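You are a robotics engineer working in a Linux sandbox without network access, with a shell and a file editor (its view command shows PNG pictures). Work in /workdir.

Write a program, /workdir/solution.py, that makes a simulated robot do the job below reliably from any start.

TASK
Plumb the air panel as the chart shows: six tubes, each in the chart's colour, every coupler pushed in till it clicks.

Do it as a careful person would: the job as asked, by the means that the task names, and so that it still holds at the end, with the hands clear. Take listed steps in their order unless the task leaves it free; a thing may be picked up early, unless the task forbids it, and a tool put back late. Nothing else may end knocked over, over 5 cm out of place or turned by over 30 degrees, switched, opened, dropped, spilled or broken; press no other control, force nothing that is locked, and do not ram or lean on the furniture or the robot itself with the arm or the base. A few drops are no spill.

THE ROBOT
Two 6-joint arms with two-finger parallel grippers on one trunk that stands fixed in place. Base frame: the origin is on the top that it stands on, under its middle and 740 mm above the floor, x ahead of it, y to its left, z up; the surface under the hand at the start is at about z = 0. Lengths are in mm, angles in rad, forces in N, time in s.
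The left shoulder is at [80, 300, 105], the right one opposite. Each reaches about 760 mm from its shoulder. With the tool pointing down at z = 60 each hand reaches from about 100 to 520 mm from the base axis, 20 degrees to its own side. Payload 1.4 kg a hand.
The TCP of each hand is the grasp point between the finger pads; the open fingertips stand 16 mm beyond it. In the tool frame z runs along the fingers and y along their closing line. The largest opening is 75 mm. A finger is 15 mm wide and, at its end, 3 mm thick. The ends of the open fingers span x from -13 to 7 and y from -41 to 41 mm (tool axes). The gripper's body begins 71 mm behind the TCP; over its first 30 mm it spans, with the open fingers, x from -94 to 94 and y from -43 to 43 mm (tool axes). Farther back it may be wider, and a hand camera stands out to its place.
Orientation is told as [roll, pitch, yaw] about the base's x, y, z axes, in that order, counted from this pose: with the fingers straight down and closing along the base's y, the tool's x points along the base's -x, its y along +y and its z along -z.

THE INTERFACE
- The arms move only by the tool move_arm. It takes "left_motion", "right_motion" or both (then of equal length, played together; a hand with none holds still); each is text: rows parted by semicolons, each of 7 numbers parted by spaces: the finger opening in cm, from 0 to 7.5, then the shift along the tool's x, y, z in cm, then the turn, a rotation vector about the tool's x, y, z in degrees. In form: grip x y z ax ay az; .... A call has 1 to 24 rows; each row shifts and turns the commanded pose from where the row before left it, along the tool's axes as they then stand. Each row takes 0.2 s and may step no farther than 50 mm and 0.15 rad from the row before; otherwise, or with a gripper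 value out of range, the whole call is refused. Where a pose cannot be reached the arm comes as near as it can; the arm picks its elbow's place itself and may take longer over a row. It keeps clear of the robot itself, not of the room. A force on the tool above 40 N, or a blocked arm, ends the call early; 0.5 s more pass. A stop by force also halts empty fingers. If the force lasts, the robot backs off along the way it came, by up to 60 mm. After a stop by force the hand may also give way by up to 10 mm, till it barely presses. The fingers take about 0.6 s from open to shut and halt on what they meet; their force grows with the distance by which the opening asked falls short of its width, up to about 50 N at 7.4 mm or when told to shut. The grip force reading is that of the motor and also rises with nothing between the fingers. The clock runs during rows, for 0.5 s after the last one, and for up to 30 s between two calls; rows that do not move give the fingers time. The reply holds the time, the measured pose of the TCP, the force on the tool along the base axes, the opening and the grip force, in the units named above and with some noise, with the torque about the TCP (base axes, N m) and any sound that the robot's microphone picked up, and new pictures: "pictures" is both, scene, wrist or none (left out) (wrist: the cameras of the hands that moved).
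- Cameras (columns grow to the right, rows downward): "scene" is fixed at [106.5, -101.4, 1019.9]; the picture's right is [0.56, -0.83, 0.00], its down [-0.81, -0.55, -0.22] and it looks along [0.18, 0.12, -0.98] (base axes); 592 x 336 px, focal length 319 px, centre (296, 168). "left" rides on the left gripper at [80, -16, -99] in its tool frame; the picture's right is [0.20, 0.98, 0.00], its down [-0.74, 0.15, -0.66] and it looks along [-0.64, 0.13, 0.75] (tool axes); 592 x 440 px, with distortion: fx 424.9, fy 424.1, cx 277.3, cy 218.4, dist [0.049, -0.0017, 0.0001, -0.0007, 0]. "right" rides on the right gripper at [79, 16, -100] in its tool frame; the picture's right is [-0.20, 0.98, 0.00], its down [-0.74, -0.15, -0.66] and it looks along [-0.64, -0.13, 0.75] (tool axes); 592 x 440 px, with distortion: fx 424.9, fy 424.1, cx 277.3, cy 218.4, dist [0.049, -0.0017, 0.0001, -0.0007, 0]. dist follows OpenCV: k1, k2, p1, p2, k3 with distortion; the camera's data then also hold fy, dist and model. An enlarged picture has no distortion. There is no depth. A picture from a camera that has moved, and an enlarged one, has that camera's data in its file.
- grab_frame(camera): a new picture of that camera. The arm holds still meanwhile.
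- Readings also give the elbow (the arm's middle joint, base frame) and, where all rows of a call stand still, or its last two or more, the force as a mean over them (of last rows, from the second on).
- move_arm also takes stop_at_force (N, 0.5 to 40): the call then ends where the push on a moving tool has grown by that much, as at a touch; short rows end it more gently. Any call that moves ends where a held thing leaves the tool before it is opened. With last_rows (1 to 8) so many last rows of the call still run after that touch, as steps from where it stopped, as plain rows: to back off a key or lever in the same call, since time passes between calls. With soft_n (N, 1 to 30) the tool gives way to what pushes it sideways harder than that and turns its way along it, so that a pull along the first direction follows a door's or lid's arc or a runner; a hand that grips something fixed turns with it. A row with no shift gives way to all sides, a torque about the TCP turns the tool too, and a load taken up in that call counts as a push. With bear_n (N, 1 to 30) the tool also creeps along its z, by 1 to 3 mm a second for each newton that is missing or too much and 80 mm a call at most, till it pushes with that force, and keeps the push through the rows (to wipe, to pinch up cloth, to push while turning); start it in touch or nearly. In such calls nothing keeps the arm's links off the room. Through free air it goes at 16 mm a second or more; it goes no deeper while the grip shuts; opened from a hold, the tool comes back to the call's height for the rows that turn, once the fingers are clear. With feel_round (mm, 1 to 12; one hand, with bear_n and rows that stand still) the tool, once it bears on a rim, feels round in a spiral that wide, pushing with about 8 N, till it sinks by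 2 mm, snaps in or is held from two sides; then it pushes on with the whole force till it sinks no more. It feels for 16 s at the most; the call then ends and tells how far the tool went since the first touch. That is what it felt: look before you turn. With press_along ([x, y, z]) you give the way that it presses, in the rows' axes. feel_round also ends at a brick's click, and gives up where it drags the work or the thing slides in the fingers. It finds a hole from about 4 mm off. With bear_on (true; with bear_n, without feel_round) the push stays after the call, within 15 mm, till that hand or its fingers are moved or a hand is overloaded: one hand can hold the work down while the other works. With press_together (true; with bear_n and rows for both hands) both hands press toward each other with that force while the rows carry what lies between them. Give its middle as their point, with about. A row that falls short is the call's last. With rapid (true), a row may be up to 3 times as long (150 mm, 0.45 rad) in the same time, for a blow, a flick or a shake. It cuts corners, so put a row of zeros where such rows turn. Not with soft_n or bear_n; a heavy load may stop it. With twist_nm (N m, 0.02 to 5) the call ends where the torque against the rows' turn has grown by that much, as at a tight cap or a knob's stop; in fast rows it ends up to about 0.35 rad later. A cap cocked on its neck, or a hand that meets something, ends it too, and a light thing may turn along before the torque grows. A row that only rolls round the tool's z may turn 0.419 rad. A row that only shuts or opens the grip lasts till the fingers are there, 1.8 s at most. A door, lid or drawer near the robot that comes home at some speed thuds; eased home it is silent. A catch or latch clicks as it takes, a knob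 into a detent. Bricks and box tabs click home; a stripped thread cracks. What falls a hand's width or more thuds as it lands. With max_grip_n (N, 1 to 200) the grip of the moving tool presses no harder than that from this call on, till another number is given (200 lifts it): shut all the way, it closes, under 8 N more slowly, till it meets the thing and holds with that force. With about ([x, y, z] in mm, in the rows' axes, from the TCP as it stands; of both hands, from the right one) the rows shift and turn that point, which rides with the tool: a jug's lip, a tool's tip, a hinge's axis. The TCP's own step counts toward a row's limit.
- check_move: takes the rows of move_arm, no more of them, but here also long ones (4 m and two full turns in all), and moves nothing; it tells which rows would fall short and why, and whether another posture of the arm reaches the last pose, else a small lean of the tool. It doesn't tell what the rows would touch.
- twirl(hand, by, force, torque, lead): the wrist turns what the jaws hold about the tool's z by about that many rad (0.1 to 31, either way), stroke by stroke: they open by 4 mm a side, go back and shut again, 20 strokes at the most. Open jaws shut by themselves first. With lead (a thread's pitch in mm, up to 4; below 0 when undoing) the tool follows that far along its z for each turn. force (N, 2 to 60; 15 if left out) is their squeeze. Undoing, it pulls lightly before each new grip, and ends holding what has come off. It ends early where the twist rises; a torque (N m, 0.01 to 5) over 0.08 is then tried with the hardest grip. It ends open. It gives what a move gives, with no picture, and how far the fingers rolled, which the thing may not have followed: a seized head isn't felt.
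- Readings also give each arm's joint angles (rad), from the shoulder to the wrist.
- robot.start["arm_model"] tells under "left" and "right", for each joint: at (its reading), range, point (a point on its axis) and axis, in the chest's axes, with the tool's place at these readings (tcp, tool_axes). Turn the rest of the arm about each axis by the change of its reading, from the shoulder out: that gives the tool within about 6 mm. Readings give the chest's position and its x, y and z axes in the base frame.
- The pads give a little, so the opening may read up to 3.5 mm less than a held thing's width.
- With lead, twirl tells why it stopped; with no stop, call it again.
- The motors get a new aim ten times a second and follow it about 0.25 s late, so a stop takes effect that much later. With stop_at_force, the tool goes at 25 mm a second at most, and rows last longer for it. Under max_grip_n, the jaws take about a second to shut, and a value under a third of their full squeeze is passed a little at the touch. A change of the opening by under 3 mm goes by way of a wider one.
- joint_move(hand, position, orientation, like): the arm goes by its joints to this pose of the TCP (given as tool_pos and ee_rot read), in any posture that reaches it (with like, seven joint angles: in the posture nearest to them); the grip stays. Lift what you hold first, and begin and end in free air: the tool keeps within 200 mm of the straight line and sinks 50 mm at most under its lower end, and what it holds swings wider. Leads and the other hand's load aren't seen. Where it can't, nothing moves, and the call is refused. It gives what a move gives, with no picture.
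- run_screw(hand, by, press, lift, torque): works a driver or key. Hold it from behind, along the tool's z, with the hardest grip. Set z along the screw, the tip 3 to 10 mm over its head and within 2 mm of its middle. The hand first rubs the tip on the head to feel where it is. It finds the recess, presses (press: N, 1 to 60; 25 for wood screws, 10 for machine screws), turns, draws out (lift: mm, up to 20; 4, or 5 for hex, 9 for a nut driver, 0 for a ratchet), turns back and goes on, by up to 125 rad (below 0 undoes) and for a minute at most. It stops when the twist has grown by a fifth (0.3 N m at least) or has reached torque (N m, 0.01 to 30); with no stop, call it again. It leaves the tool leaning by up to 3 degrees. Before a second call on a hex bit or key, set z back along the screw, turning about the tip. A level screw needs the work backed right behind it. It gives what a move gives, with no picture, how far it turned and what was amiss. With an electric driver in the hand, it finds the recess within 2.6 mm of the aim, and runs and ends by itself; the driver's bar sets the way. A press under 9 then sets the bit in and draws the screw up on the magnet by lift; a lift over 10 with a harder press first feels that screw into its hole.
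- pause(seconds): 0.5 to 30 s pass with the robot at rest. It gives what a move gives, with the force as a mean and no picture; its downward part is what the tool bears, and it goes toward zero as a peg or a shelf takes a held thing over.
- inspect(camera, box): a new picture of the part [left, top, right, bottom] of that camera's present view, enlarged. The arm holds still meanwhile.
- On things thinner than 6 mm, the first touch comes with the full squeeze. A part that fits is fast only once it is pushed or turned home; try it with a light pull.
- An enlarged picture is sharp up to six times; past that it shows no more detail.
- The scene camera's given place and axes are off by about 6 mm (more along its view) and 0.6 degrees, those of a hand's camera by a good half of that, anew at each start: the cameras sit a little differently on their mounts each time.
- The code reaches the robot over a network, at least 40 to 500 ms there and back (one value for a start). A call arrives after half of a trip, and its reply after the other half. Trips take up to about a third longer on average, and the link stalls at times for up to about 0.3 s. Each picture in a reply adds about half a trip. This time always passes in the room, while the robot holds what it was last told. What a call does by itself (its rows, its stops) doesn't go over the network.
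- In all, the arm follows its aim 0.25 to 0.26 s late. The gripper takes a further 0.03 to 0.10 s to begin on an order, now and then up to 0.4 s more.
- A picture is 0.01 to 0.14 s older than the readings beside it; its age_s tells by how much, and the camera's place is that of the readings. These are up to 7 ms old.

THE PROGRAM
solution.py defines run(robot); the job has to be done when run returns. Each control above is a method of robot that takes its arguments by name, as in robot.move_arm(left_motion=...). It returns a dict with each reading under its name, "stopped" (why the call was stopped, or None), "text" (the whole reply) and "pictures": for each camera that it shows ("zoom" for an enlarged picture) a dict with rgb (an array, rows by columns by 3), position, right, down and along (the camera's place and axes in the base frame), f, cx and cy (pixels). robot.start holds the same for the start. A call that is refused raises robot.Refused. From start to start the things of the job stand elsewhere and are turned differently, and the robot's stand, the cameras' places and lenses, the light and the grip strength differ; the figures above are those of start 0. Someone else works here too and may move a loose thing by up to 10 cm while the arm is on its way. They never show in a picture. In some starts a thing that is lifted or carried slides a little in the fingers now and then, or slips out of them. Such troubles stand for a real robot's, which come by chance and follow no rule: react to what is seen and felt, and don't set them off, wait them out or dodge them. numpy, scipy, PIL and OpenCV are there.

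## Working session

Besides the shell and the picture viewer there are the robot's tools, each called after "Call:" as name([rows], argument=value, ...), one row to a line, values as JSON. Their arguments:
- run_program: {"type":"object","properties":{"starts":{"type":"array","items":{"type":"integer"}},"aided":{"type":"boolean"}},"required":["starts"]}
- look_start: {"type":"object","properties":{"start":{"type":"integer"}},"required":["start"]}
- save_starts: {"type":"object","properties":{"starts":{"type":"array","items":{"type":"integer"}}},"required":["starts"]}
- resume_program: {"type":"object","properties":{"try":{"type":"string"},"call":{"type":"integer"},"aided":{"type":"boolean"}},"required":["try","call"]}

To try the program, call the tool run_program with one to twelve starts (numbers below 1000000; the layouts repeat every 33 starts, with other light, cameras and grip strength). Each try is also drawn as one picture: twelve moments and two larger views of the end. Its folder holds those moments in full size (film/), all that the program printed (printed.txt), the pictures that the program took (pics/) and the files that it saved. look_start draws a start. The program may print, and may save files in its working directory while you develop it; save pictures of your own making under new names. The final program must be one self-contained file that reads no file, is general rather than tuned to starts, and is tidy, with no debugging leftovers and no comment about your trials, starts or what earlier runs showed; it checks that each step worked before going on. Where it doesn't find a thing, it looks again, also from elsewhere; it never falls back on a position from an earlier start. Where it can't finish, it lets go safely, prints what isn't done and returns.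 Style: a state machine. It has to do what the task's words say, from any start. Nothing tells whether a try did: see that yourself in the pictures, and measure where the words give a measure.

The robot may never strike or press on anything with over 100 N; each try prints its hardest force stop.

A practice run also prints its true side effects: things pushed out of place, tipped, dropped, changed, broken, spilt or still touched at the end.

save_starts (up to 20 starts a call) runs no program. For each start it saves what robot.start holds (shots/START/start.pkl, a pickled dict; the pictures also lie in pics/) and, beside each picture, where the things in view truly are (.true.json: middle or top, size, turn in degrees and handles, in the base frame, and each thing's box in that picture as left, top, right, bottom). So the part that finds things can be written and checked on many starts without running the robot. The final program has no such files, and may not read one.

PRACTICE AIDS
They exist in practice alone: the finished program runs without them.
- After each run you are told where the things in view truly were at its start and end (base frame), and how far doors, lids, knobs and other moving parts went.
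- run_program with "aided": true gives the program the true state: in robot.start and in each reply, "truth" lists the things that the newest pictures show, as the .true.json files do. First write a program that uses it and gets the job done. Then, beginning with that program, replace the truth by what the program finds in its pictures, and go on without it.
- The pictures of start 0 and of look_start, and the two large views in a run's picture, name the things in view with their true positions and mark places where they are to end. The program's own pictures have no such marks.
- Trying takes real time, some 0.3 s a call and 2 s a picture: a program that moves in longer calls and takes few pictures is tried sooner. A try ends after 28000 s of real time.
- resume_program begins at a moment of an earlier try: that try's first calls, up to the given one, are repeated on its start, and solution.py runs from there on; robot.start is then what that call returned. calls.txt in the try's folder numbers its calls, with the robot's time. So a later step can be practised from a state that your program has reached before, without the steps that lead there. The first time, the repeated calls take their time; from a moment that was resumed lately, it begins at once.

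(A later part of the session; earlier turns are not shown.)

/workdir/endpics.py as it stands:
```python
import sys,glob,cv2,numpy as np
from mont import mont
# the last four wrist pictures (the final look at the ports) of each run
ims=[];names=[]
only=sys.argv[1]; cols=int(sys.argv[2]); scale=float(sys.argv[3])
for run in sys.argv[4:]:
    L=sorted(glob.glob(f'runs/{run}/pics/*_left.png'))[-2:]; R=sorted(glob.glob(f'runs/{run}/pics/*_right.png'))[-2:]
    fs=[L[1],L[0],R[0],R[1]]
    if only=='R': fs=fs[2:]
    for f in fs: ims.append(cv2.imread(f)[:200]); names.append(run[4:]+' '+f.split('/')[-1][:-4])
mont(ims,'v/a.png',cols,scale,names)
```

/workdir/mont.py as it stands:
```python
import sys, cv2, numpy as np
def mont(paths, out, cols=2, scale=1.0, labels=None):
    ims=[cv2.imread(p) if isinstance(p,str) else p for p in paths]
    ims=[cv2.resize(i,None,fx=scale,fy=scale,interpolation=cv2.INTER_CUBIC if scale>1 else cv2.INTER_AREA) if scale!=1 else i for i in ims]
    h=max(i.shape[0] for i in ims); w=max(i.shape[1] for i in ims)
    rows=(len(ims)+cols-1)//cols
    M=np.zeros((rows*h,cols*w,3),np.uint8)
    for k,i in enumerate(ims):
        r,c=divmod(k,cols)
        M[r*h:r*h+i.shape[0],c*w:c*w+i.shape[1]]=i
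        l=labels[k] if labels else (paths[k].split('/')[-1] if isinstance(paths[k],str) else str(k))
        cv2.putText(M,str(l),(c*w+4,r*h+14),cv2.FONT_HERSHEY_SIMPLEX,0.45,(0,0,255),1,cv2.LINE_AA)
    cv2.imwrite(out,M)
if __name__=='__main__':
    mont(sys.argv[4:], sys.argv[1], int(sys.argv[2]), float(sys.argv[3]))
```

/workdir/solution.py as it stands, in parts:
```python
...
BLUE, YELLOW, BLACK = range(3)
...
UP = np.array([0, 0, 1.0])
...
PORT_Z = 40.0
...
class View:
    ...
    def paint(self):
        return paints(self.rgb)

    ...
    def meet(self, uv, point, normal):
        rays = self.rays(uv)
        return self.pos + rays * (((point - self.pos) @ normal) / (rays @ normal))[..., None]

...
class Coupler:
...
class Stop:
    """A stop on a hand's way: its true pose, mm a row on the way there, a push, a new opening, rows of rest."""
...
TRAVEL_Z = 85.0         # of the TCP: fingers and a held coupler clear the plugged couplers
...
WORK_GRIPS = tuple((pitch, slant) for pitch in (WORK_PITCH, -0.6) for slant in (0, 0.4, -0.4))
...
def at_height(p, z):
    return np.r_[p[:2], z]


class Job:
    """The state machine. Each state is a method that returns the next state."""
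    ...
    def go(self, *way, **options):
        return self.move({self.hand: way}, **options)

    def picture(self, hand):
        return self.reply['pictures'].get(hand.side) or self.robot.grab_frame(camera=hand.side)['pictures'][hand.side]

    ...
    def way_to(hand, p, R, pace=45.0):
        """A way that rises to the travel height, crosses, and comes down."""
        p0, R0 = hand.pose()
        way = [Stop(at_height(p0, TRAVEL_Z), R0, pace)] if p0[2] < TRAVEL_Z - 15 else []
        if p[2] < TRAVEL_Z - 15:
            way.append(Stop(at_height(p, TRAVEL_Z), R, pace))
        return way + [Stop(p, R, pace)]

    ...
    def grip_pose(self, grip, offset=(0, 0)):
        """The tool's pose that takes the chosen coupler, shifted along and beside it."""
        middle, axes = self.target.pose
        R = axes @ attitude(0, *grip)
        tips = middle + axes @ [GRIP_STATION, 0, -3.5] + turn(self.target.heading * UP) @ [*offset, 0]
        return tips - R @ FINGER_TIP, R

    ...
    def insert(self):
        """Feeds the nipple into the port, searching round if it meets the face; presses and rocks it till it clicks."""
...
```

Call:
run_program(starts=[1020,1053,1086,1119,1152,1185,1019,1052,1085,1118,1151,1184])

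```text
start 1020: the program ran to its end; ended at 267 s after 153 calls; force stops 0; side effects: none; picture: runs/063_start1020/film.png
truly, at the start (base frame, mm): black air tube middle [190.0, 147.0, 5.0]; black coupler middle [285.0, 202.0, 8.0], turned -78.0 degrees; black coupler middle [299.0, 138.0, 7.0], turned -77.0 degrees; blue air tube middle [287.0, 205.0, 4.0]; blue coupler middle [396.0, 208.0, 7.0], turned -105.0 degrees; blue coupler middle [379.0, 146.0, 7.0], turned -105.0 degrees; yellow air tube middle [276.0, 24.0, 4.0]; yellow coupler middle [378.0, 64.0, 7.0], turned -85.0 degrees; yellow coupler middle [383.0, 1.0, 7.0], turned -85.0 degrees; blue air tube middle [257.0, -159.0, 4.0]; blue coupler middle [355.0, -111.0, 7.0], turned -81.0 degrees; blue coupler middle [365.0, -174.0, 7.0], turned -81.0 degrees; yellow air tube middle [271.0, -272.0, 4.0]; yellow coupler middle [370.0, -235.0, 7.0], turned -82.0 degrees; yellow coupler middle [379.0, -299.0, 7.0], turned -82.0 degrees; black air tube middle [196.0, -338.0, 4.0]
truly, at the end (base frame, mm): black air tube middle [345.0, 133.0, 30.0]; black coupler middle [435.0, 250.0, 40.0], turned -89.0 degrees; black coupler middle [435.0, 40.0, 40.0], turned -90.0 degrees; blue air tube middle [342.0, 99.0, 24.0]; blue coupler middle [435.0, 170.0, 40.0], turned -89.0 degrees; blue coupler middle [435.0, 0.0, 40.0], turned -91.0 degrees; yellow air tube middle [338.0, 40.0, 21.0]; yellow coupler middle [435.0, 120.0, 40.0], turned -90.0 degrees; yellow coupler middle [435.0, -40.0, 40.0], turned -90.0 degrees; blue air tube middle [338.0, -159.0, 21.0]; blue coupler middle [435.0, -80.0, 40.0], turned -90.0 degrees; blue coupler middle [435.0, -240.0, 40.0], turned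 -91.0 degrees; yellow air tube middle [339.0, -200.0, 23.0]; yellow coupler middle [435.0, -120.0, 40.0], turned -90.0 degrees; yellow coupler middle [435.0, -290.0, 40.0], turned -90.0 degrees; black air tube middle [344.0, -264.0, 27.0]

start 1053: the program ran to its end; ended at 270 s after 152 calls; force stops 0; side effects: none; picture: runs/063_start1053/film.png
truly, at the start (base frame, mm): black air tube middle [190.0, 147.0, 5.0]; black coupler middle [285.0, 202.0, 8.0], turned -78.0 degrees; black coupler middle [299.0, 138.0, 7.0], turned -77.0 degrees; blue air tube middle [287.0, 205.0, 4.0]; blue coupler middle [396.0, 208.0, 7.0], turned -105.0 degrees; blue coupler middle [379.0, 146.0, 7.0], turned -105.0 degrees; yellow air tube middle [276.0, 24.0, 4.0]; yellow coupler middle [378.0, 64.0, 7.0], turned -85.0 degrees; yellow coupler middle [383.0, 1.0, 7.0], turned -85.0 degrees; blue air tube middle [257.0, -159.0, 4.0]; blue coupler middle [355.0, -111.0, 7.0], turned -81.0 degrees; blue coupler middle [365.0, -174.0, 7.0], turned -81.0 degrees; yellow air tube middle [271.0, -272.0, 4.0]; yellow coupler middle [370.0, -235.0, 7.0], turned -82.0 degrees; yellow coupler middle [379.0, -299.0, 7.0], turned -82.0 degrees; black air tube middle [196.0, -338.0, 4.0]
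truly, at the end (base frame, mm): black air tube middle [345.0, 131.0, 31.0]; black coupler middle [435.0, 249.0, 40.0], turned -87.0 degrees; black coupler middle [435.0, 40.0, 40.0], turned -90.0 degrees; blue air tube middle [341.0, 98.0, 25.0]; blue coupler middle [435.0, 170.0, 40.0], turned -89.0 degrees; blue coupler middle [435.0, 0.0, 40.0], turned -90.0 degrees; yellow air tube middle [338.0, 40.0, 21.0]; yellow coupler middle [435.0, 120.0, 40.0], turned -90.0 degrees; yellow coupler middle [435.0, -40.0, 40.0], turned -90.0 degrees; blue air tube middle [338.0, -159.0, 21.0]; blue coupler middle [435.0, -80.0, 40.0], turned -90.0 degrees; blue coupler middle [435.0, -240.0, 40.0], turned -91.0 degrees; yellow air tube middle [339.0, -201.0, 23.0]; yellow coupler middle [435.0, -120.0, 40.0], turned -90.0 degrees; yellow coupler middle [435.0, -290.0, 40.0], turned -90.0 degrees; black air tube middle [344.0, -265.0, 27.0]

start 1086: the program ran to its end; ended at 337 s after 176 calls; force stops 0; side effects: none; picture: runs/063_start1086/film.png
truly, at the start (base frame, mm): black air tube middle [190.0, 147.0, 5.0]; black coupler middle [285.0, 202.0, 8.0], turned -78.0 degrees; black coupler middle [299.0, 138.0, 7.0], turned -77.0 degrees; blue air tube middle [287.0, 205.0, 4.0]; blue coupler middle [396.0, 208.0, 7.0], turned -105.0 degrees; blue coupler middle [379.0, 146.0, 7.0], turned -105.0 degrees; yellow air tube middle [276.0, 24.0, 4.0]; yellow coupler middle [378.0, 64.0, 7.0], turned -85.0 degrees; yellow coupler middle [383.0, 1.0, 7.0], turned -85.0 degrees; blue air tube middle [257.0, -159.0, 4.0]; blue coupler middle [355.0, -111.0, 7.0], turned -81.0 degrees; blue coupler middle [365.0, -174.0, 7.0], turned -81.0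 degrees; yellow air tube middle [271.0, -272.0, 4.0]; yellow coupler middle [370.0, -235.0, 7.0], turned -82.0 degrees; yellow coupler middle [379.0, -299.0, 7.0], turned -82.0 degrees; black air tube middle [196.0, -338.0, 4.0]
truly, at the end (base frame, mm): black air tube middle [344.0, 133.0, 30.0]; black coupler middle [434.0, 250.0, 40.0], turned -89.0 degrees; black coupler middle [434.0, 40.0, 40.0], turned -90.0 degrees; blue air tube middle [342.0, 100.0, 25.0]; blue coupler middle [435.0, 170.0, 40.0], turned -89.0 degrees; blue coupler middle [435.0, 0.0, 40.0], turned -91.0 degrees; yellow air tube middle [338.0, 41.0, 21.0]; yellow coupler middle [435.0, 120.0, 40.0], turned -90.0 degrees; yellow coupler middle [435.0, -40.0, 40.0], turned -90.0 degrees; blue air tube middle [338.0, -159.0, 21.0]; blue coupler middle [435.0, -80.0, 40.0], turned -90.0 degrees; blue coupler middle [435.0, -240.0, 40.0], turned -91.0 degrees; yellow air tube middle [339.0, -200.0, 23.0]; yellow coupler middle [435.0, -120.0, 40.0], turned -90.0 degrees; yellow coupler middle [435.0, -290.0, 40.0], turned -90.0 degrees; black air tube middle [344.0, -265.0, 27.0]

start 1119: the program ran to its end; ended at 268 s after 154 calls; force stops 0; side effects: none; picture: runs/063_start1119/film.png
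truly, at the start (base frame, mm): black air tube middle [190.0, 147.0, 5.0]; black coupler middle [285.0, 202.0, 8.0], turned -78.0 degrees; black coupler middle [299.0, 138.0, 7.0], turned -77.0 degrees; blue air tube middle [287.0, 205.0, 4.0]; blue coupler middle [396.0, 208.0, 7.0], turned -105.0 degrees; blue coupler middle [379.0, 146.0, 7.0], turned -105.0 degrees; yellow air tube middle [276.0, 24.0, 4.0]; yellow coupler middle [378.0, 64.0, 7.0], turned -85.0 degrees; yellow coupler middle [383.0, 1.0, 7.0], turned -85.0 degrees; blue air tube middle [257.0, -159.0, 4.0]; blue coupler middle [355.0, -111.0, 7.0], turned -81.0 degrees; blue coupler middle [365.0, -174.0, 7.0], turned -81.0 degrees; yellow air tube middle [271.0, -272.0, 4.0]; yellow coupler middle [370.0, -235.0, 7.0], turned -82.0 degrees; yellow coupler middle [379.0, -299.0, 7.0], turned -82.0 degrees; black air tube middle [196.0, -338.0, 4.0]
truly, at the end (base frame, mm): black air tube middle [345.0, 133.0, 30.0]; black coupler middle [435.0, 250.0, 39.0], turned -89.0 degrees; black coupler middle [435.0, 40.0, 40.0], turned -90.0 degrees; blue air tube middle [342.0, 99.0, 25.0]; blue coupler middle [435.0, 170.0, 40.0], turned -88.0 degrees; blue coupler middle [435.0, 0.0, 40.0], turned -91.0 degrees; yellow air tube middle [338.0, 40.0, 21.0]; yellow coupler middle [435.0, 120.0, 40.0], turned -90.0 degrees; yellow coupler middle [435.0, -40.0, 40.0], turned -90.0 degrees; blue air tube middle [338.0, -159.0, 21.0]; blue coupler middle [435.0, -80.0, 40.0], turned -90.0 degrees; blue coupler middle [435.0, -240.0, 40.0], turned -90.0 degrees; yellow air tube middle [339.0, -200.0, 23.0]; yellow coupler middle [435.0, -120.0, 40.0], turned -90.0 degrees; yellow coupler middle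 [435.0, -290.0, 40.0], turned -90.0 degrees; black air tube middle [344.0, -265.0, 27.0]

start 1152: the program ran to its end; ended at 289 s after 174 calls; force stops 0; side effects: none; picture: runs/063_start1152/film.png
truly, at the start (base frame, mm): black air tube middle [190.0, 147.0, 5.0]; black coupler middle [285.0, 202.0, 8.0], turned -78.0 degrees; black coupler middle [299.0, 138.0, 7.0], turned -77.0 degrees; blue air tube middle [287.0, 205.0, 4.0]; blue coupler middle [396.0, 208.0, 7.0], turned -105.0 degrees; blue coupler middle [379.0, 146.0, 7.0], turned -105.0 degrees; yellow air tube middle [276.0, 24.0, 4.0]; yellow coupler middle [378.0, 64.0, 7.0], turned -85.0 degrees; yellow coupler middle [383.0, 1.0, 7.0], turned -85.0 degrees; blue air tube middle [257.0, -159.0, 4.0]; blue coupler middle [355.0, -111.0, 7.0], turned -81.0 degrees; blue coupler middle [365.0, -174.0, 7.0], turned -81.0 degrees; yellow air tube middle [271.0, -272.0, 4.0]; yellow coupler middle [370.0, -235.0, 7.0], turned -82.0 degrees; yellow coupler middle [379.0, -299.0, 7.0], turned -82.0 degrees; black air tube middle [196.0, -338.0, 4.0]
truly, at the end (base frame, mm): black air tube middle [345.0, 133.0, 30.0]; black coupler middle [434.0, 250.0, 39.0], turned -89.0 degrees; black coupler middle [435.0, 40.0, 40.0], turned -90.0 degrees; blue air tube middle [342.0, 99.0, 25.0]; blue coupler middle [435.0, 170.0, 40.0], turned -89.0 degrees; blue coupler middle [435.0, 0.0, 40.0], turned -91.0 degrees; yellow air tube middle [338.0, 41.0, 21.0]; yellow coupler middle [435.0, 120.0, 40.0], turned -90.0 degrees; yellow coupler middle [435.0, -40.0, 40.0], turned -90.0 degrees; blue air tube middle [338.0, -159.0, 21.0]; blue coupler middle [435.0, -80.0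, 40.0], turned -90.0 degrees; blue coupler middle [435.0, -240.0, 40.0], turned -91.0 degrees; yellow air tube middle [339.0, -201.0, 23.0]; yellow coupler middle [435.0, -120.0, 40.0], turned -89.0 degrees; yellow coupler middle [435.0, -290.0, 40.0], turned -90.0 degrees; black air tube middle [344.0, -265.0, 27.0]

start 1185: the program ran to its end; ended at 338 s after 189 calls; force stops 1, the hardest at 43 N; side effects: none; picture: runs/063_start1185/film.png
truly, at the start (base frame, mm): black air tube middle [190.0, 147.0, 5.0]; black coupler middle [299.0, 138.0, 7.0], turned -77.0 degrees; blue air tube middle [287.0, 205.0, 4.0]; blue coupler middle [396.0, 208.0, 7.0], turned -105.0 degrees; blue coupler middle [379.0, 146.0, 7.0], turned -105.0 degrees; yellow air tube middle [276.0, 24.0, 4.0]; yellow coupler middle [378.0, 64.0, 7.0], turned -85.0 degrees; yellow coupler middle [383.0, 1.0, 7.0], turned -85.0 degrees; blue air tube middle [257.0, -159.0, 4.0]; blue coupler middle [355.0, -111.0, 7.0], turned -81.0 degrees; blue coupler middle [365.0, -174.0, 7.0], turned -81.0 degrees; yellow air tube middle [271.0, -272.0, 4.0]; yellow coupler middle [370.0, -235.0, 7.0], turned -82.0 degrees; yellow coupler middle [379.0, -299.0, 7.0], turned -82.0 degrees; black air tube middle [196.0, -338.0, 4.0]; black coupler middle [303.0, -321.0, 7.0], turned -98.0 degrees
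truly, at the end (base frame, mm): black air tube middle [346.0, 134.0, 26.0]; black coupler middle [435.0, 250.0, 40.0], turned -90.0 degrees; blue air tube middle [343.0, 106.0, 27.0]; blue coupler middle [435.0, 170.0, 40.0], turned -90.0 degrees; yellow air tube middle [338.0, 40.0, 21.0]; yellow coupler middle [435.0, 120.0, 40.0], turned -90.0 degrees; blue air tube middle [338.0, -159.0, 21.0]; blue coupler middle [435.0, -80.0, 40.0], turned -90.0 degrees; blue coupler middle [435.0, -240.0, 40.0], turned -91.0 degrees; yellow air tube middle [339.0, -200.0, 23.0]; yellow coupler middle [435.0, -120.0, 40.0], turned -90.0 degrees; yellow coupler middle [435.0, -290.0, 40.0], turned -90.0 degrees; black air tube middle [344.0, -265.0, 27.0]; black coupler middle [435.0, -160.0, 40.0], turned -90.0 degrees; black coupler middle [435.0, -370.0, 40.0], turned -90.0 degrees; cable tie carton middle [380.0, 520.0, 33.0], turned -94.0 degrees

start 1019: the program ran to its end; ended at 311 s after 147 calls; force stops 0; side effects: none; picture: runs/063_start1019/film.png
truly, at the start (base frame, mm): black air tube middle [188.0, 189.0, 5.0]; black coupler middle [277.0, 267.0, 8.0], turned -62.0 degrees; black coupler middle [297.0, 172.0, 7.0], turned -78.0 degrees; blue air tube middle [291.0, 252.0, 4.0]; blue coupler middle [398.0, 230.0, 7.0], turned -119.0 degrees; blue coupler middle [366.0, 174.0, 7.0], turned -117.0 degrees; yellow air tube middle [262.0, 112.0, 4.0]; yellow coupler middle [377.0, 109.0, 7.0], turned -119.0 degrees; yellow coupler middle [345.0, 54.0, 7.0], turned -119.0 degrees; blue air tube middle [266.0, -42.0, 4.0]; blue coupler middle [374.0, -24.0, 7.0], turned -97.0 degrees; blue coupler middle [366.0, -87.0, 7.0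], turned -97.0 degrees; yellow air tube middle [221.0, -210.0, 4.0]; yellow coupler middle [326.0, -182.0, 7.0], turned -92.0 degrees; yellow coupler middle [324.0, -246.0, 7.0], turned -92.0 degrees; black air tube middle [282.0, -398.0, 4.0]
truly, at the end (base frame, mm): black air tube middle [346.0, 182.0, 32.0]; black coupler middle [435.0, 300.0, 40.0], turned -89.0 degrees; black coupler middle [435.0, 90.0, 40.0], turned -90.0 degrees; blue air tube middle [342.0, 148.0, 25.0]; blue coupler middle [435.0, 220.0, 40.0], turned -90.0 degrees; blue coupler middle [435.0, 50.0, 40.0], turned -91.0 degrees; yellow air tube middle [339.0, 79.0, 21.0]; yellow coupler middle [435.0, 170.0, 40.0], turned -90.0 degrees; yellow coupler middle [435.0, 10.0, 39.0], turned -90.0 degrees; blue air tube middle [338.0, -110.0, 21.0]; blue coupler middle [435.0, -30.0, 40.0], turned -90.0 degrees; blue coupler middle [435.0, -190.0, 40.0], turned -90.0 degrees; yellow air tube middle [339.0, -155.0, 23.0]; yellow coupler middle [435.0, -70.0, 40.0], turned -90.0 degrees; yellow coupler middle [435.0, -240.0, 40.0], turned -90.0 degrees; black air tube middle [344.0, -214.0, 26.0]

start 1052: the program ran to its end; ended at 347 s after 183 calls; force stops 0; side effects: none; picture: runs/063_start1052/film.png
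truly, at the start (base frame, mm): black air tube middle [188.0, 189.0, 5.0]; black coupler middle [277.0, 267.0, 8.0], turned -62.0 degrees; black coupler middle [297.0, 172.0, 7.0], turned -78.0 degrees; blue air tube middle [291.0, 252.0, 4.0]; blue coupler middle [398.0, 230.0, 7.0], turned -119.0 degrees; blue coupler middle [366.0, 174.0, 7.0], turned -117.0 degrees; yellow air tube middle [262.0, 112.0, 4.0]; yellow coupler middle [377.0, 109.0, 7.0], turned -119.0 degrees; yellow coupler middle [345.0, 54.0, 7.0], turned -119.0 degrees; blue air tube middle [266.0, -42.0, 4.0]; blue coupler middle [374.0, -24.0, 7.0], turned -97.0 degrees; blue coupler middle [366.0, -87.0, 7.0], turned -97.0 degrees; yellow air tube middle [221.0, -210.0, 4.0]; yellow coupler middle [326.0, -182.0, 7.0], turned -92.0 degrees; yellow coupler middle [324.0, -246.0, 7.0], turned -92.0 degrees; black air tube middle [282.0, -398.0, 4.0]
truly, at the end (base frame, mm): black air tube middle [345.0, 182.0, 32.0]; black coupler middle [435.0, 299.0, 40.0], turned -88.0 degrees; black coupler middle [435.0, 90.0, 40.0], turned -90.0 degrees; blue air tube middle [342.0, 148.0, 24.0]; blue coupler middle [435.0, 220.0, 40.0], turned -90.0 degrees; blue coupler middle [435.0, 50.0, 40.0], turned -90.0 degrees; yellow air tube middle [339.0, 79.0, 21.0]; yellow coupler middle [435.0, 170.0, 40.0], turned -90.0 degrees; yellow coupler middle [435.0, 10.0, 40.0], turned -90.0 degrees; blue air tube middle [352.0, -89.0, 25.0]; blue coupler middle [435.0, -30.0, 40.0], turned -90.0 degrees; blue coupler middle [434.0, -190.0, 40.0], turned -91.0 degrees; yellow air tube middle [338.0, -156.0, 22.0]; yellow coupler middle [432.0, -70.0, 40.0], turned -90.0 degrees; yellow coupler middle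 [435.0, -240.0, 40.0], turned -90.0 degrees; black air tube middle [344.0, -214.0, 27.0]

start 1085: the program ran to its end; ended at 297 s after 155 calls; force stops 0; side effects: none; picture: runs/063_start1085/film.png
truly, at the start (base frame, mm): black air tube middle [188.0, 189.0, 5.0]; black coupler middle [277.0, 267.0, 8.0], turned -62.0 degrees; black coupler middle [297.0, 172.0, 7.0], turned -78.0 degrees; blue air tube middle [291.0, 252.0, 4.0]; blue coupler middle [398.0, 230.0, 7.0], turned -119.0 degrees; blue coupler middle [366.0, 174.0, 7.0], turned -117.0 degrees; yellow air tube middle [262.0, 112.0, 4.0]; yellow coupler middle [377.0, 109.0, 7.0], turned -119.0 degrees; yellow coupler middle [345.0, 54.0, 7.0], turned -119.0 degrees; blue air tube middle [266.0, -42.0, 4.0]; blue coupler middle [374.0, -24.0, 7.0], turned -97.0 degrees; blue coupler middle [366.0, -87.0, 7.0], turned -97.0 degrees; yellow air tube middle [221.0, -210.0, 4.0]; yellow coupler middle [326.0, -182.0, 7.0], turned -92.0 degrees; yellow coupler middle [324.0, -246.0, 7.0], turned -92.0 degrees; black air tube middle [282.0, -398.0, 4.0]
truly, at the end (base frame, mm): black air tube middle [345.0, 182.0, 32.0]; black coupler middle [435.0, 299.0, 40.0], turned -87.0 degrees; black coupler middle [435.0, 90.0, 40.0], turned -90.0 degrees; blue air tube middle [342.0, 148.0, 25.0]; blue coupler middle [435.0, 220.0, 40.0], turned -90.0 degrees; blue coupler middle [435.0, 50.0, 40.0], turned -90.0 degrees; yellow air tube middle [339.0, 79.0, 20.0]; yellow coupler middle [435.0, 170.0, 40.0], turned -90.0 degrees; yellow coupler middle [435.0, 10.0, 39.0], turned -90.0 degrees; blue air tube middle [338.0, -110.0, 21.0]; blue coupler middle [435.0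, -30.0, 40.0], turned -90.0 degrees; blue coupler middle [435.0, -190.0, 40.0], turned -90.0 degrees; yellow air tube middle [339.0, -154.0, 24.0]; yellow coupler middle [435.0, -70.0, 40.0], turned -90.0 degrees; yellow coupler middle [435.0, -240.0, 40.0], turned -90.0 degrees; black air tube middle [344.0, -214.0, 27.0]

start 1118: the program ran to its end; ended at 296 s after 151 calls; force stops 0; side effects: none; picture: runs/063_start1118/film.png
truly, at the start (base frame, mm): black air tube middle [188.0, 189.0, 5.0]; black coupler middle [277.0, 267.0, 8.0], turned -62.0 degrees; black coupler middle [297.0, 172.0, 7.0], turned -78.0 degrees; blue air tube middle [291.0, 252.0, 4.0]; blue coupler middle [398.0, 230.0, 7.0], turned -119.0 degrees; blue coupler middle [366.0, 174.0, 7.0], turned -117.0 degrees; yellow air tube middle [262.0, 112.0, 4.0]; yellow coupler middle [377.0, 109.0, 7.0], turned -119.0 degrees; yellow coupler middle [345.0, 54.0, 7.0], turned -119.0 degrees; blue air tube middle [266.0, -42.0, 4.0]; blue coupler middle [374.0, -24.0, 7.0], turned -97.0 degrees; blue coupler middle [366.0, -87.0, 7.0], turned -97.0 degrees; yellow air tube middle [221.0, -210.0, 4.0]; yellow coupler middle [326.0, -182.0, 7.0], turned -92.0 degrees; yellow coupler middle [324.0, -246.0, 7.0], turned -92.0 degrees; black air tube middle [282.0, -398.0, 4.0]
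truly, at the end (base frame, mm): black air tube middle [345.0, 182.0, 32.0]; black coupler middle [435.0, 300.0, 40.0], turned -89.0 degrees; black coupler middle [435.0, 90.0, 40.0], turned -90.0 degrees; blue air tube middle [342.0, 148.0, 24.0]; blue coupler middle [435.0, 220.0, 40.0], turned -91.0 degrees; blue coupler middle [435.0, 50.0, 40.0], turned -91.0 degrees; yellow air tube middle [339.0, 79.0, 21.0]; yellow coupler middle [435.0, 170.0, 40.0], turned -90.0 degrees; yellow coupler middle [435.0, 10.0, 40.0], turned -90.0 degrees; blue air tube middle [338.0, -110.0, 21.0]; blue coupler middle [435.0, -30.0, 40.0], turned -90.0 degrees; blue coupler middle [435.0, -190.0, 40.0], turned -90.0 degrees; yellow air tube middle [339.0, -155.0, 23.0]; yellow coupler middle [435.0, -70.0, 40.0], turned -90.0 degrees; yellow coupler middle [435.0, -240.0, 40.0], turned -90.0 degrees; black air tube middle [344.0, -215.0, 26.0]

start 1151: the program ran to its end; ended at 266 s after 148 calls; force stops 0; side effects: none; picture: runs/063_start1151/film.png
truly, at the start (base frame, mm): black air tube middle [188.0, 189.0, 5.0]; black coupler middle [277.0, 267.0, 8.0], turned -62.0 degrees; black coupler middle [297.0, 172.0, 7.0], turned -78.0 degrees; blue air tube middle [291.0, 252.0, 4.0]; blue coupler middle [398.0, 230.0, 7.0], turned -119.0 degrees; blue coupler middle [366.0, 174.0, 7.0], turned -117.0 degrees; yellow air tube middle [262.0, 112.0, 4.0]; yellow coupler middle [377.0, 109.0, 7.0], turned -119.0 degrees; yellow coupler middle [345.0, 54.0, 7.0], turned -119.0 degrees; blue air tube middle [266.0, -42.0, 4.0]; blue coupler middle [374.0, -24.0, 7.0], turned -97.0 degrees; blue coupler middle [366.0, -87.0, 7.0], turned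 -97.0 degrees; yellow air tube middle [221.0, -210.0, 4.0]; yellow coupler middle [326.0, -182.0, 7.0], turned -92.0 degrees; yellow coupler middle [324.0, -246.0, 7.0], turned -92.0 degrees; black air tube middle [282.0, -398.0, 4.0]
truly, at the end (base frame, mm): black air tube middle [345.0, 182.0, 32.0]; black coupler middle [435.0, 300.0, 40.0], turned -88.0 degrees; black coupler middle [435.0, 90.0, 40.0], turned -90.0 degrees; blue air tube middle [342.0, 148.0, 24.0]; blue coupler middle [435.0, 220.0, 40.0], turned -90.0 degrees; blue coupler middle [435.0, 50.0, 40.0], turned -91.0 degrees; yellow air tube middle [339.0, 79.0, 21.0]; yellow coupler middle [435.0, 170.0, 40.0], turned -90.0 degrees; yellow coupler middle [435.0, 10.0, 40.0], turned -90.0 degrees; blue air tube middle [338.0, -110.0, 21.0]; blue coupler middle [435.0, -30.0, 40.0], turned -90.0 degrees; blue coupler middle [435.0, -190.0, 40.0], turned -90.0 degrees; yellow air tube middle [339.0, -154.0, 23.0]; yellow coupler middle [435.0, -70.0, 40.0], turned -90.0 degrees; yellow coupler middle [435.0, -240.0, 40.0], turned -90.0 degrees; black air tube middle [344.0, -214.0, 26.0]

start 1184: the program ran to its end; ended at 274 s after 149 calls; force stops 0; side effects: none; picture: runs/063_start1184/film.png
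truly, at the start (base frame, mm): black air tube middle [188.0, 189.0, 5.0]; black coupler middle [277.0, 267.0, 8.0], turned -62.0 degrees; black coupler middle [297.0, 172.0, 7.0], turned -78.0 degrees; blue air tube middle [291.0, 252.0, 4.0]; blue coupler middle [398.0, 230.0, 7.0], turned -119.0 degrees; blue coupler middle [366.0, 174.0, 7.0], turned -117.0 degrees; yellow air tube middle [262.0, 112.0, 4.0]; yellow coupler middle [377.0, 109.0, 7.0], turned -119.0 degrees; yellow coupler middle [345.0, 54.0, 7.0], turned -119.0 degrees; blue air tube middle [266.0, -42.0, 4.0]; blue coupler middle [374.0, -24.0, 7.0], turned -97.0 degrees; blue coupler middle [366.0, -87.0, 7.0], turned -97.0 degrees; yellow air tube middle [221.0, -210.0, 4.0]; yellow coupler middle [326.0, -182.0, 7.0], turned -92.0 degrees; yellow coupler middle [324.0, -246.0, 7.0], turned -92.0 degrees; black air tube middle [282.0, -398.0, 4.0]
truly, at the end (base frame, mm): black air tube middle [345.0, 182.0, 32.0]; black coupler middle [435.0, 299.0, 40.0], turned -88.0 degrees; black coupler middle [435.0, 90.0, 40.0], turned -90.0 degrees; blue air tube middle [342.0, 148.0, 24.0]; blue coupler middle [435.0, 220.0, 40.0], turned -90.0 degrees; blue coupler middle [435.0, 50.0, 40.0], turned -91.0 degrees; yellow air tube middle [339.0, 79.0, 21.0]; yellow coupler middle [435.0, 170.0, 40.0], turned -90.0 degrees; yellow coupler middle [435.0, 10.0, 39.0], turned -90.0 degrees; blue air tube middle [338.0, -110.0, 21.0]; blue coupler middle [435.0, -30.0, 40.0], turned -90.0 degrees; blue coupler middle [435.0, -190.0, 40.0], turned -90.0 degrees; yellow air tube middle [339.0, -155.0, 23.0]; yellow coupler middle [435.0, -70.0, 40.0], turned -90.0 degrees; yellow coupler middle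 [435.0, -240.0, 40.0], turned -90.0 degrees; black air tube middle [344.0, -214.0, 27.0]
```

```bash
cd /workdir && for d in runs/063_*; do echo $d $(wc -c < $d/printed.txt); done; ls runs/063_start1052 runs/063_start1052/film; python3 endpics.py A 4 0.54 $(ls runs | grep ^063); head -c 1500 runs/063_start1052/calls.txt
```

```text
runs/063_start1019 0
runs/063_start1020 0
runs/063_start1052 0
runs/063_start1053 0
runs/063_start1085 0
runs/063_start1086 0
runs/063_start1118 0
runs/063_start1119 0
runs/063_start1151 0
runs/063_start1152 0
runs/063_start1184 0
runs/063_start1185 0
runs/063_start1052:
calls.txt
film
film.png
pics
printed.txt
solution.py

runs/063_start1052/film:
00_0s.png
01_19s.png
02_45s.png
03_66s.png
04_84s.png
05_113s.png
06_136s.png
07_173s.png
08_204s.png
09_246s.png
10_304s.png
11_347s.png
1 1.7 s move_arm
2 3.8 s move_arm
3 5.5 s move_arm
4 7.1 s move_arm
5 9.3 s move_arm
6 11.1 s move_arm
7 13.1 s move_arm
8 19.4 s check_move
9 21.6 s move_arm
10 22.3 s check_move
11 23.7 s move_arm
12 26.3 s move_arm
13 28.9 s move_arm
14 30.5 s move_arm
15 31.5 s move_arm
16 34.3 s move_arm
17 39.1 s move_arm
18 39.4 s check_move
19 41.2 s move_arm
20 41.9 s check_move
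21 43.9 s move_arm
22 44.6 s check_move
23 46.0 s move_arm
24 48.5 s move_arm
25 51.5 s move_arm
26 53.3 s move_arm
27 56.1 s move_arm
28 60.7 s move_arm
29 63.3 s move_arm
30 63.5 s check_move
31 65.5 s move_arm
32 66.1 s check_move
33 67.5 s move_arm
34 68.5 s move_arm
35 71.1 s move_arm
36 73.7 s move_arm
37 75.4 s move_arm
38 76.4 s move_arm
39 79.2 s move_arm
40 83.8 s move_arm
41 84.1 s check_move
42 85.7 s move_arm
43 86.3 s check_move
44 87.7 s move_arm
45 88.5 s check_move
46 89.9 s move_arm
47 90.8 s move_arm
48 93.5 s move_arm
49 96.8 s move_arm
50 98.5 s move_arm
51 101.2 s move_arm
52 105.7 s move_arm
53 108.4 s move_arm
54 108.7 s check_move
55 110.2 s move_arm
56 110.8 s check_move
57 111.1 s check_move
58 113.0 s move_arm
59 115.5 s move_arm
60 118.8 s move_arm
61 120.5 s move_arm
62 123.1 s move_arm
63 125.6 s move_arm
64 127.7 s check_move
65 129.3 s move_arm
66 130.0 s check_move
67 131.4 s move_arm
68 134.1 s move_arm
69 136.5 s move_arm
70 138.2 s move_arm
71 139.2 s move_arm
72 141.9 s move_arm
73 146.7 s move_arm
74 147.1 s check_move
75 148.7 s move_arm
76 149.3 s check_move
77 150.3 s
```

View /workdir/v/a.png

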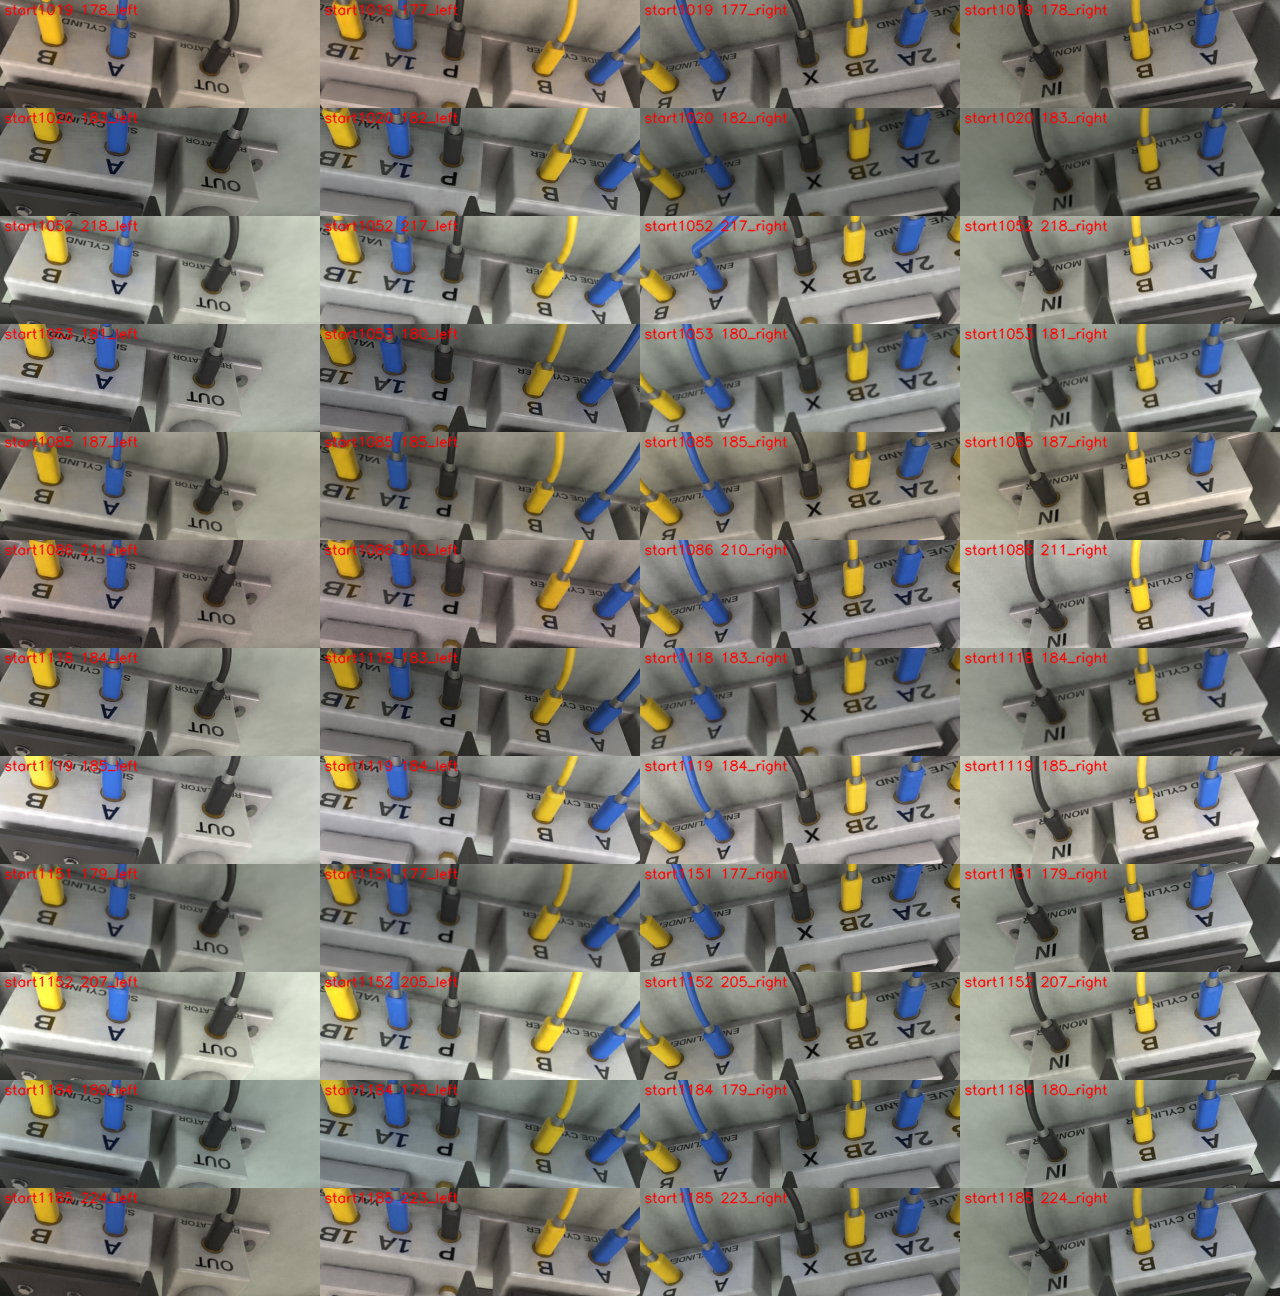

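View /workdir/runs/063_start1052/film.png

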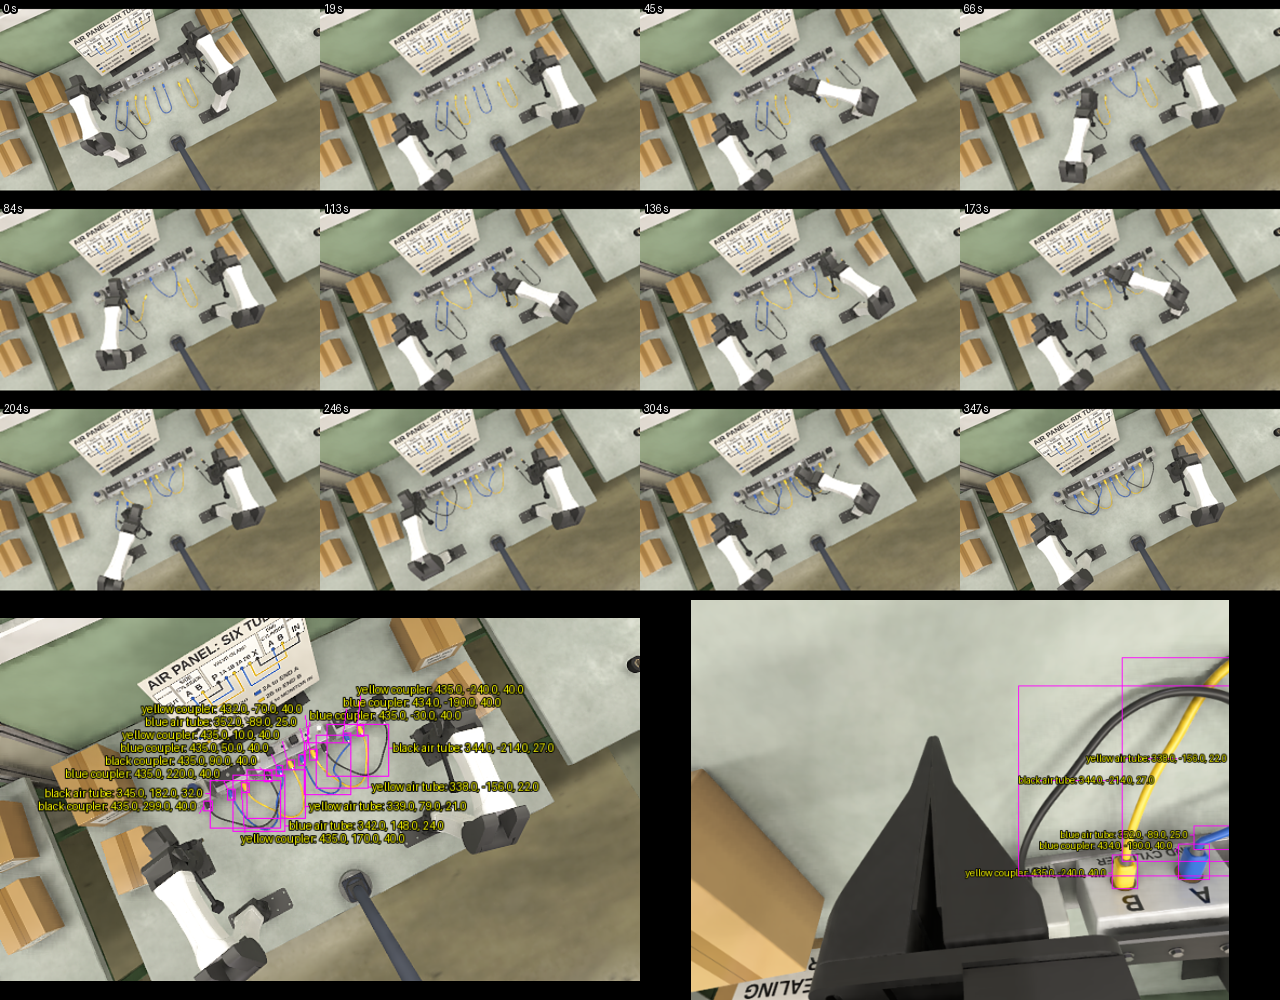

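```bash
cd /workdir && cat rawpics.py && ls runs/063_start1052/pics | grep png | tr '\n' ' ' && awk '{printf "%s:%s%s ", $1,$2,($4=="check_move"?"c":"")}' runs/063_start1052/calls.txt
```

```text
import sys,glob,cv2
from mont import mont
# python3 rawpics.py run cols scale n[l|r] ...
ims=[];lab=[]
for a in sys.argv[4:]:
    side='right' if a.endswith('r') else 'left'; n=int(a.rstrip('lr'))
    im=cv2.imread(f'runs/{sys.argv[1]}/pics/{n:03d}_{side}.png')
    if im is not None: ims.append(im[:330]); lab.append(a)
mont(ims,'v/a.png',int(sys.argv[2]),float(sys.argv[3]),lab)
000_left.png 000_right.png 000_scene.png 001_left.png 001_right.png 002_left.png 002_right.png 003_left.png 003_right.png 005_left.png 005_right.png 006_left.png 006_right.png 007_left.png 007_right.png 009_left.png 009_right.png 012_right.png 017_right.png 025_right.png 027_right.png 032_right.png 040_left.png 047_left.png 055_left.png 057_left.png 063_left.png 071_right.png 078_left.png 078_right.png 080_left.png 080_right.png 081_left.png 081_right.png 084_right.png 088_right.png 096_right.png 098_right.png 100_right.png 107_right.png 134_left.png 141_left.png 147_left.png 149_left.png 156_left.png 162_left.png 168_left.png 175_left.png 177_left.png 184_left.png 192_right.png 196_right.png 203_right.png 205_right.png 211_right.png 217_left.png 217_right.png 218_left.png 218_right.png 1:1.7 2:3.8 3:5.5 4:7.1 5:9.3 6:11.1 7:13.1 8:19.4c 9:21.6 10:22.3c 11:23.7 12:26.3 13:28.9 14:30.5 15:31.5 16:34.3 17:39.1 18:39.4c 19:41.2 20:41.9c 21:43.9 22:44.6c 23:46.0 24:48.5 25:51.5 26:53.3 27:56.1 28:60.7 29:63.3 30:63.5c 31:65.5 32:66.1c 33:67.5 34:68.5 35:71.1 36:73.7 37:75.4 38:76.4 39:79.2 40:83.8 41:84.1c 42:85.7 43:86.3c 44:87.7 45:88.5c 46:89.9 47:90.8 48:93.5 49:96.8 50:98.5 51:101.2 52:105.7 53:108.4 54:108.7c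 55:110.2 56:110.8c 57:111.1c 58:113.0 59:115.5 60:118.8 61:120.5 62:123.1 63:125.6 64:127.7c 65:129.3 66:130.0c 67:131.4 68:134.1 69:136.5 70:138.2 71:139.2 72:141.9 73:146.7 74:147.1c 75:148.7 76:149.3c 77:150.3 78:151.1c 79:152.2 80:153.1c 81:153.4c 82:155.3 83:158.2 84:159.7 85:161.9 86:163.6 87:164.6 88:165.6 89:166.6 90:169.5 91:172.1 92:173.2 93:176.0 94:178.7 95:179.7 96:182.5 97:185.1 98:186.1 99:187.0 100:188.0 101:188.9 102:191.8 103:193.4 104:197.0 105:199.6 106:202.0 107:202.4c 108:204.2 109:204.8c 110:205.1c 111:206.7 112:209.2 113:210.4 114:212.8 115:214.4 116:217.2 117:221.8 118:222.1c 119:224.1 120:224.9c 121:226.7 122:227.4c 123:227.7c 124:229.5 125:232.1 126:233.5 127:236.9 128:238.7 129:241.6 130:246.3 131:246.7c 132:248.4 133:249.1c 134:249.4c 135:251.2 136:253.8 137:255.2 138:257.9 139:259.4 140:260.4 141:263.0 142:267.6 143:268.0c 144:269.8 145:270.6c 146:272.4 147:273.2c 148:273.5c 149:275.7 150:278.5 151:280.3 152:282.3 153:283.9 154:284.9 155:287.9 156:292.5 157:294.5 158:294.8c 159:296.3 160:296.9c 161:298.4 162:301.0 163:304.4 164:306.0 165:307.0 166:309.8 167:314.4 168:314.6c 169:316.9 170:317.6c 171:320.3 172:321.0c 173:322.4 174:323.4 175:326.4 176:329.8 177:331.3 178:332.3 179:335.1 180:339.9 181:342.1 182:343.9 183:346.9 
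```

```bash
cd /workdir && python3 rawpics.py 063_start1052 4 0.54 12r 17r 25r 27r 32r 71r 78r 80r 84r 88r 96r 98r 100r 107r 192r 196r 203r 205r 211r 217r
```

```text
(no output)
```

View /workdir/v/a.png

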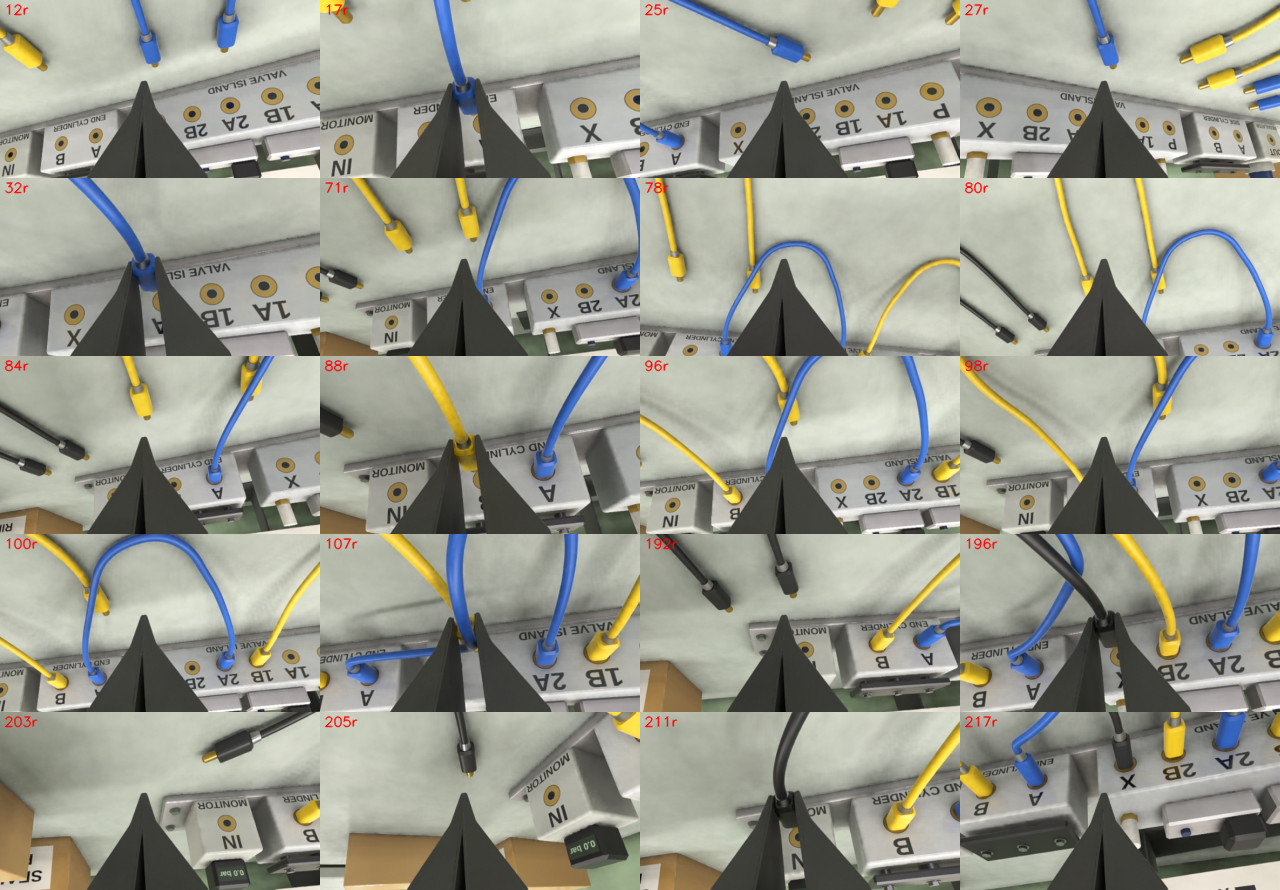

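```bash
cd /workdir && cat wrap.py && cat > pulltest.py <<'EOF'
import sys
sys.path.insert(0, '/workdir')
import numpy as np, cv2
import plumb_v15 as P
from plumb_v15 import *

def show(job, tag):
    r = job.reply
    ys = [(t.get('name'), t.get('middle')) for t in r.get('truth', []) if 'yellow coupler' in str(t.get('name'))]
    print(tag, 'heard', r.get('heard'), 'stopped', r.get('stopped'), 'gap', r['right_finger_gap'], 'F', r['right_wrist_force'], 'p', r['right_tool_pos'], ys)

def run(robot):
    start = robot.start
    if 'right' not in start.get('pictures', {}) or 'left' not in start['pictures']:
        start['pictures'] = {s: robot.grab_frame(camera=s)['pictures'][s] for s in ('left', 'right')}
    job = Job(robot)
    job.panel = np.array([445.0, -10, 0])
    hand = job.hand = job.hands['right']
    hand.fingers = np.zeros((440, 592), np.float32)
    job.target = Coupler(YELLOW, np.array([432.0, -70]), 0.0, raised=PORT_Z - 8)
    job.grip = WORK_GRIPS[0]
    for k in range(2):
        p, R = job.grip_pose(job.grip)
        job.go(*job.way_to(hand, at_height(p - [25, 0, 0], TRAVEL_Z + 15), R), pictures='wrist')
        view = hand.view(job.picture(hand))
        mask = (view.paint[..., YELLOW] > 0.5).astype(np.uint8)
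        w = cv2.distanceTransform(mask, cv2.DIST_L2, 5)
        rows, cols = np.nonzero(w > 0.8 * w.max() * 0 + 11)
        Q = view.meet(np.c_[cols, rows] + 0.5, 40 * UP, UP)
        Q = Q[np.linalg.norm(Q[:, :2] - job.target.place, axis=1) < 32]
        print('seen', len(Q), Q.mean(0))
        job.target.place = Q.mean(0)[:2] + [3, 0]
        show(job, 'look')
    p, R = job.grip_pose(job.grip)
    p = p - [5, 0, 0]
    job.go(Stop(p + 30 * UP, R, 15, opening=28, wait=2), Stop(p + 2 * UP, R, 8, wait=1), Stop(opening=0, wait=3), pictures='wrist')
    show(job, 'grasp')
    for d in (2, 4, 6, 8, 10, 13, 16, 20):
        job.go(Stop(p + [-d, 0, 2], R, 5, wait=2), keep_aim=True, pictures='wrist')
        show(job, f'pull {d}')
EOF
cp pulltest.py solution.py
```

```text
import sys; sys.path.insert(0,'/workdir')
import dev
dev.LIMIT[0]=1300
def run(robot): dev.drive(robot)
```

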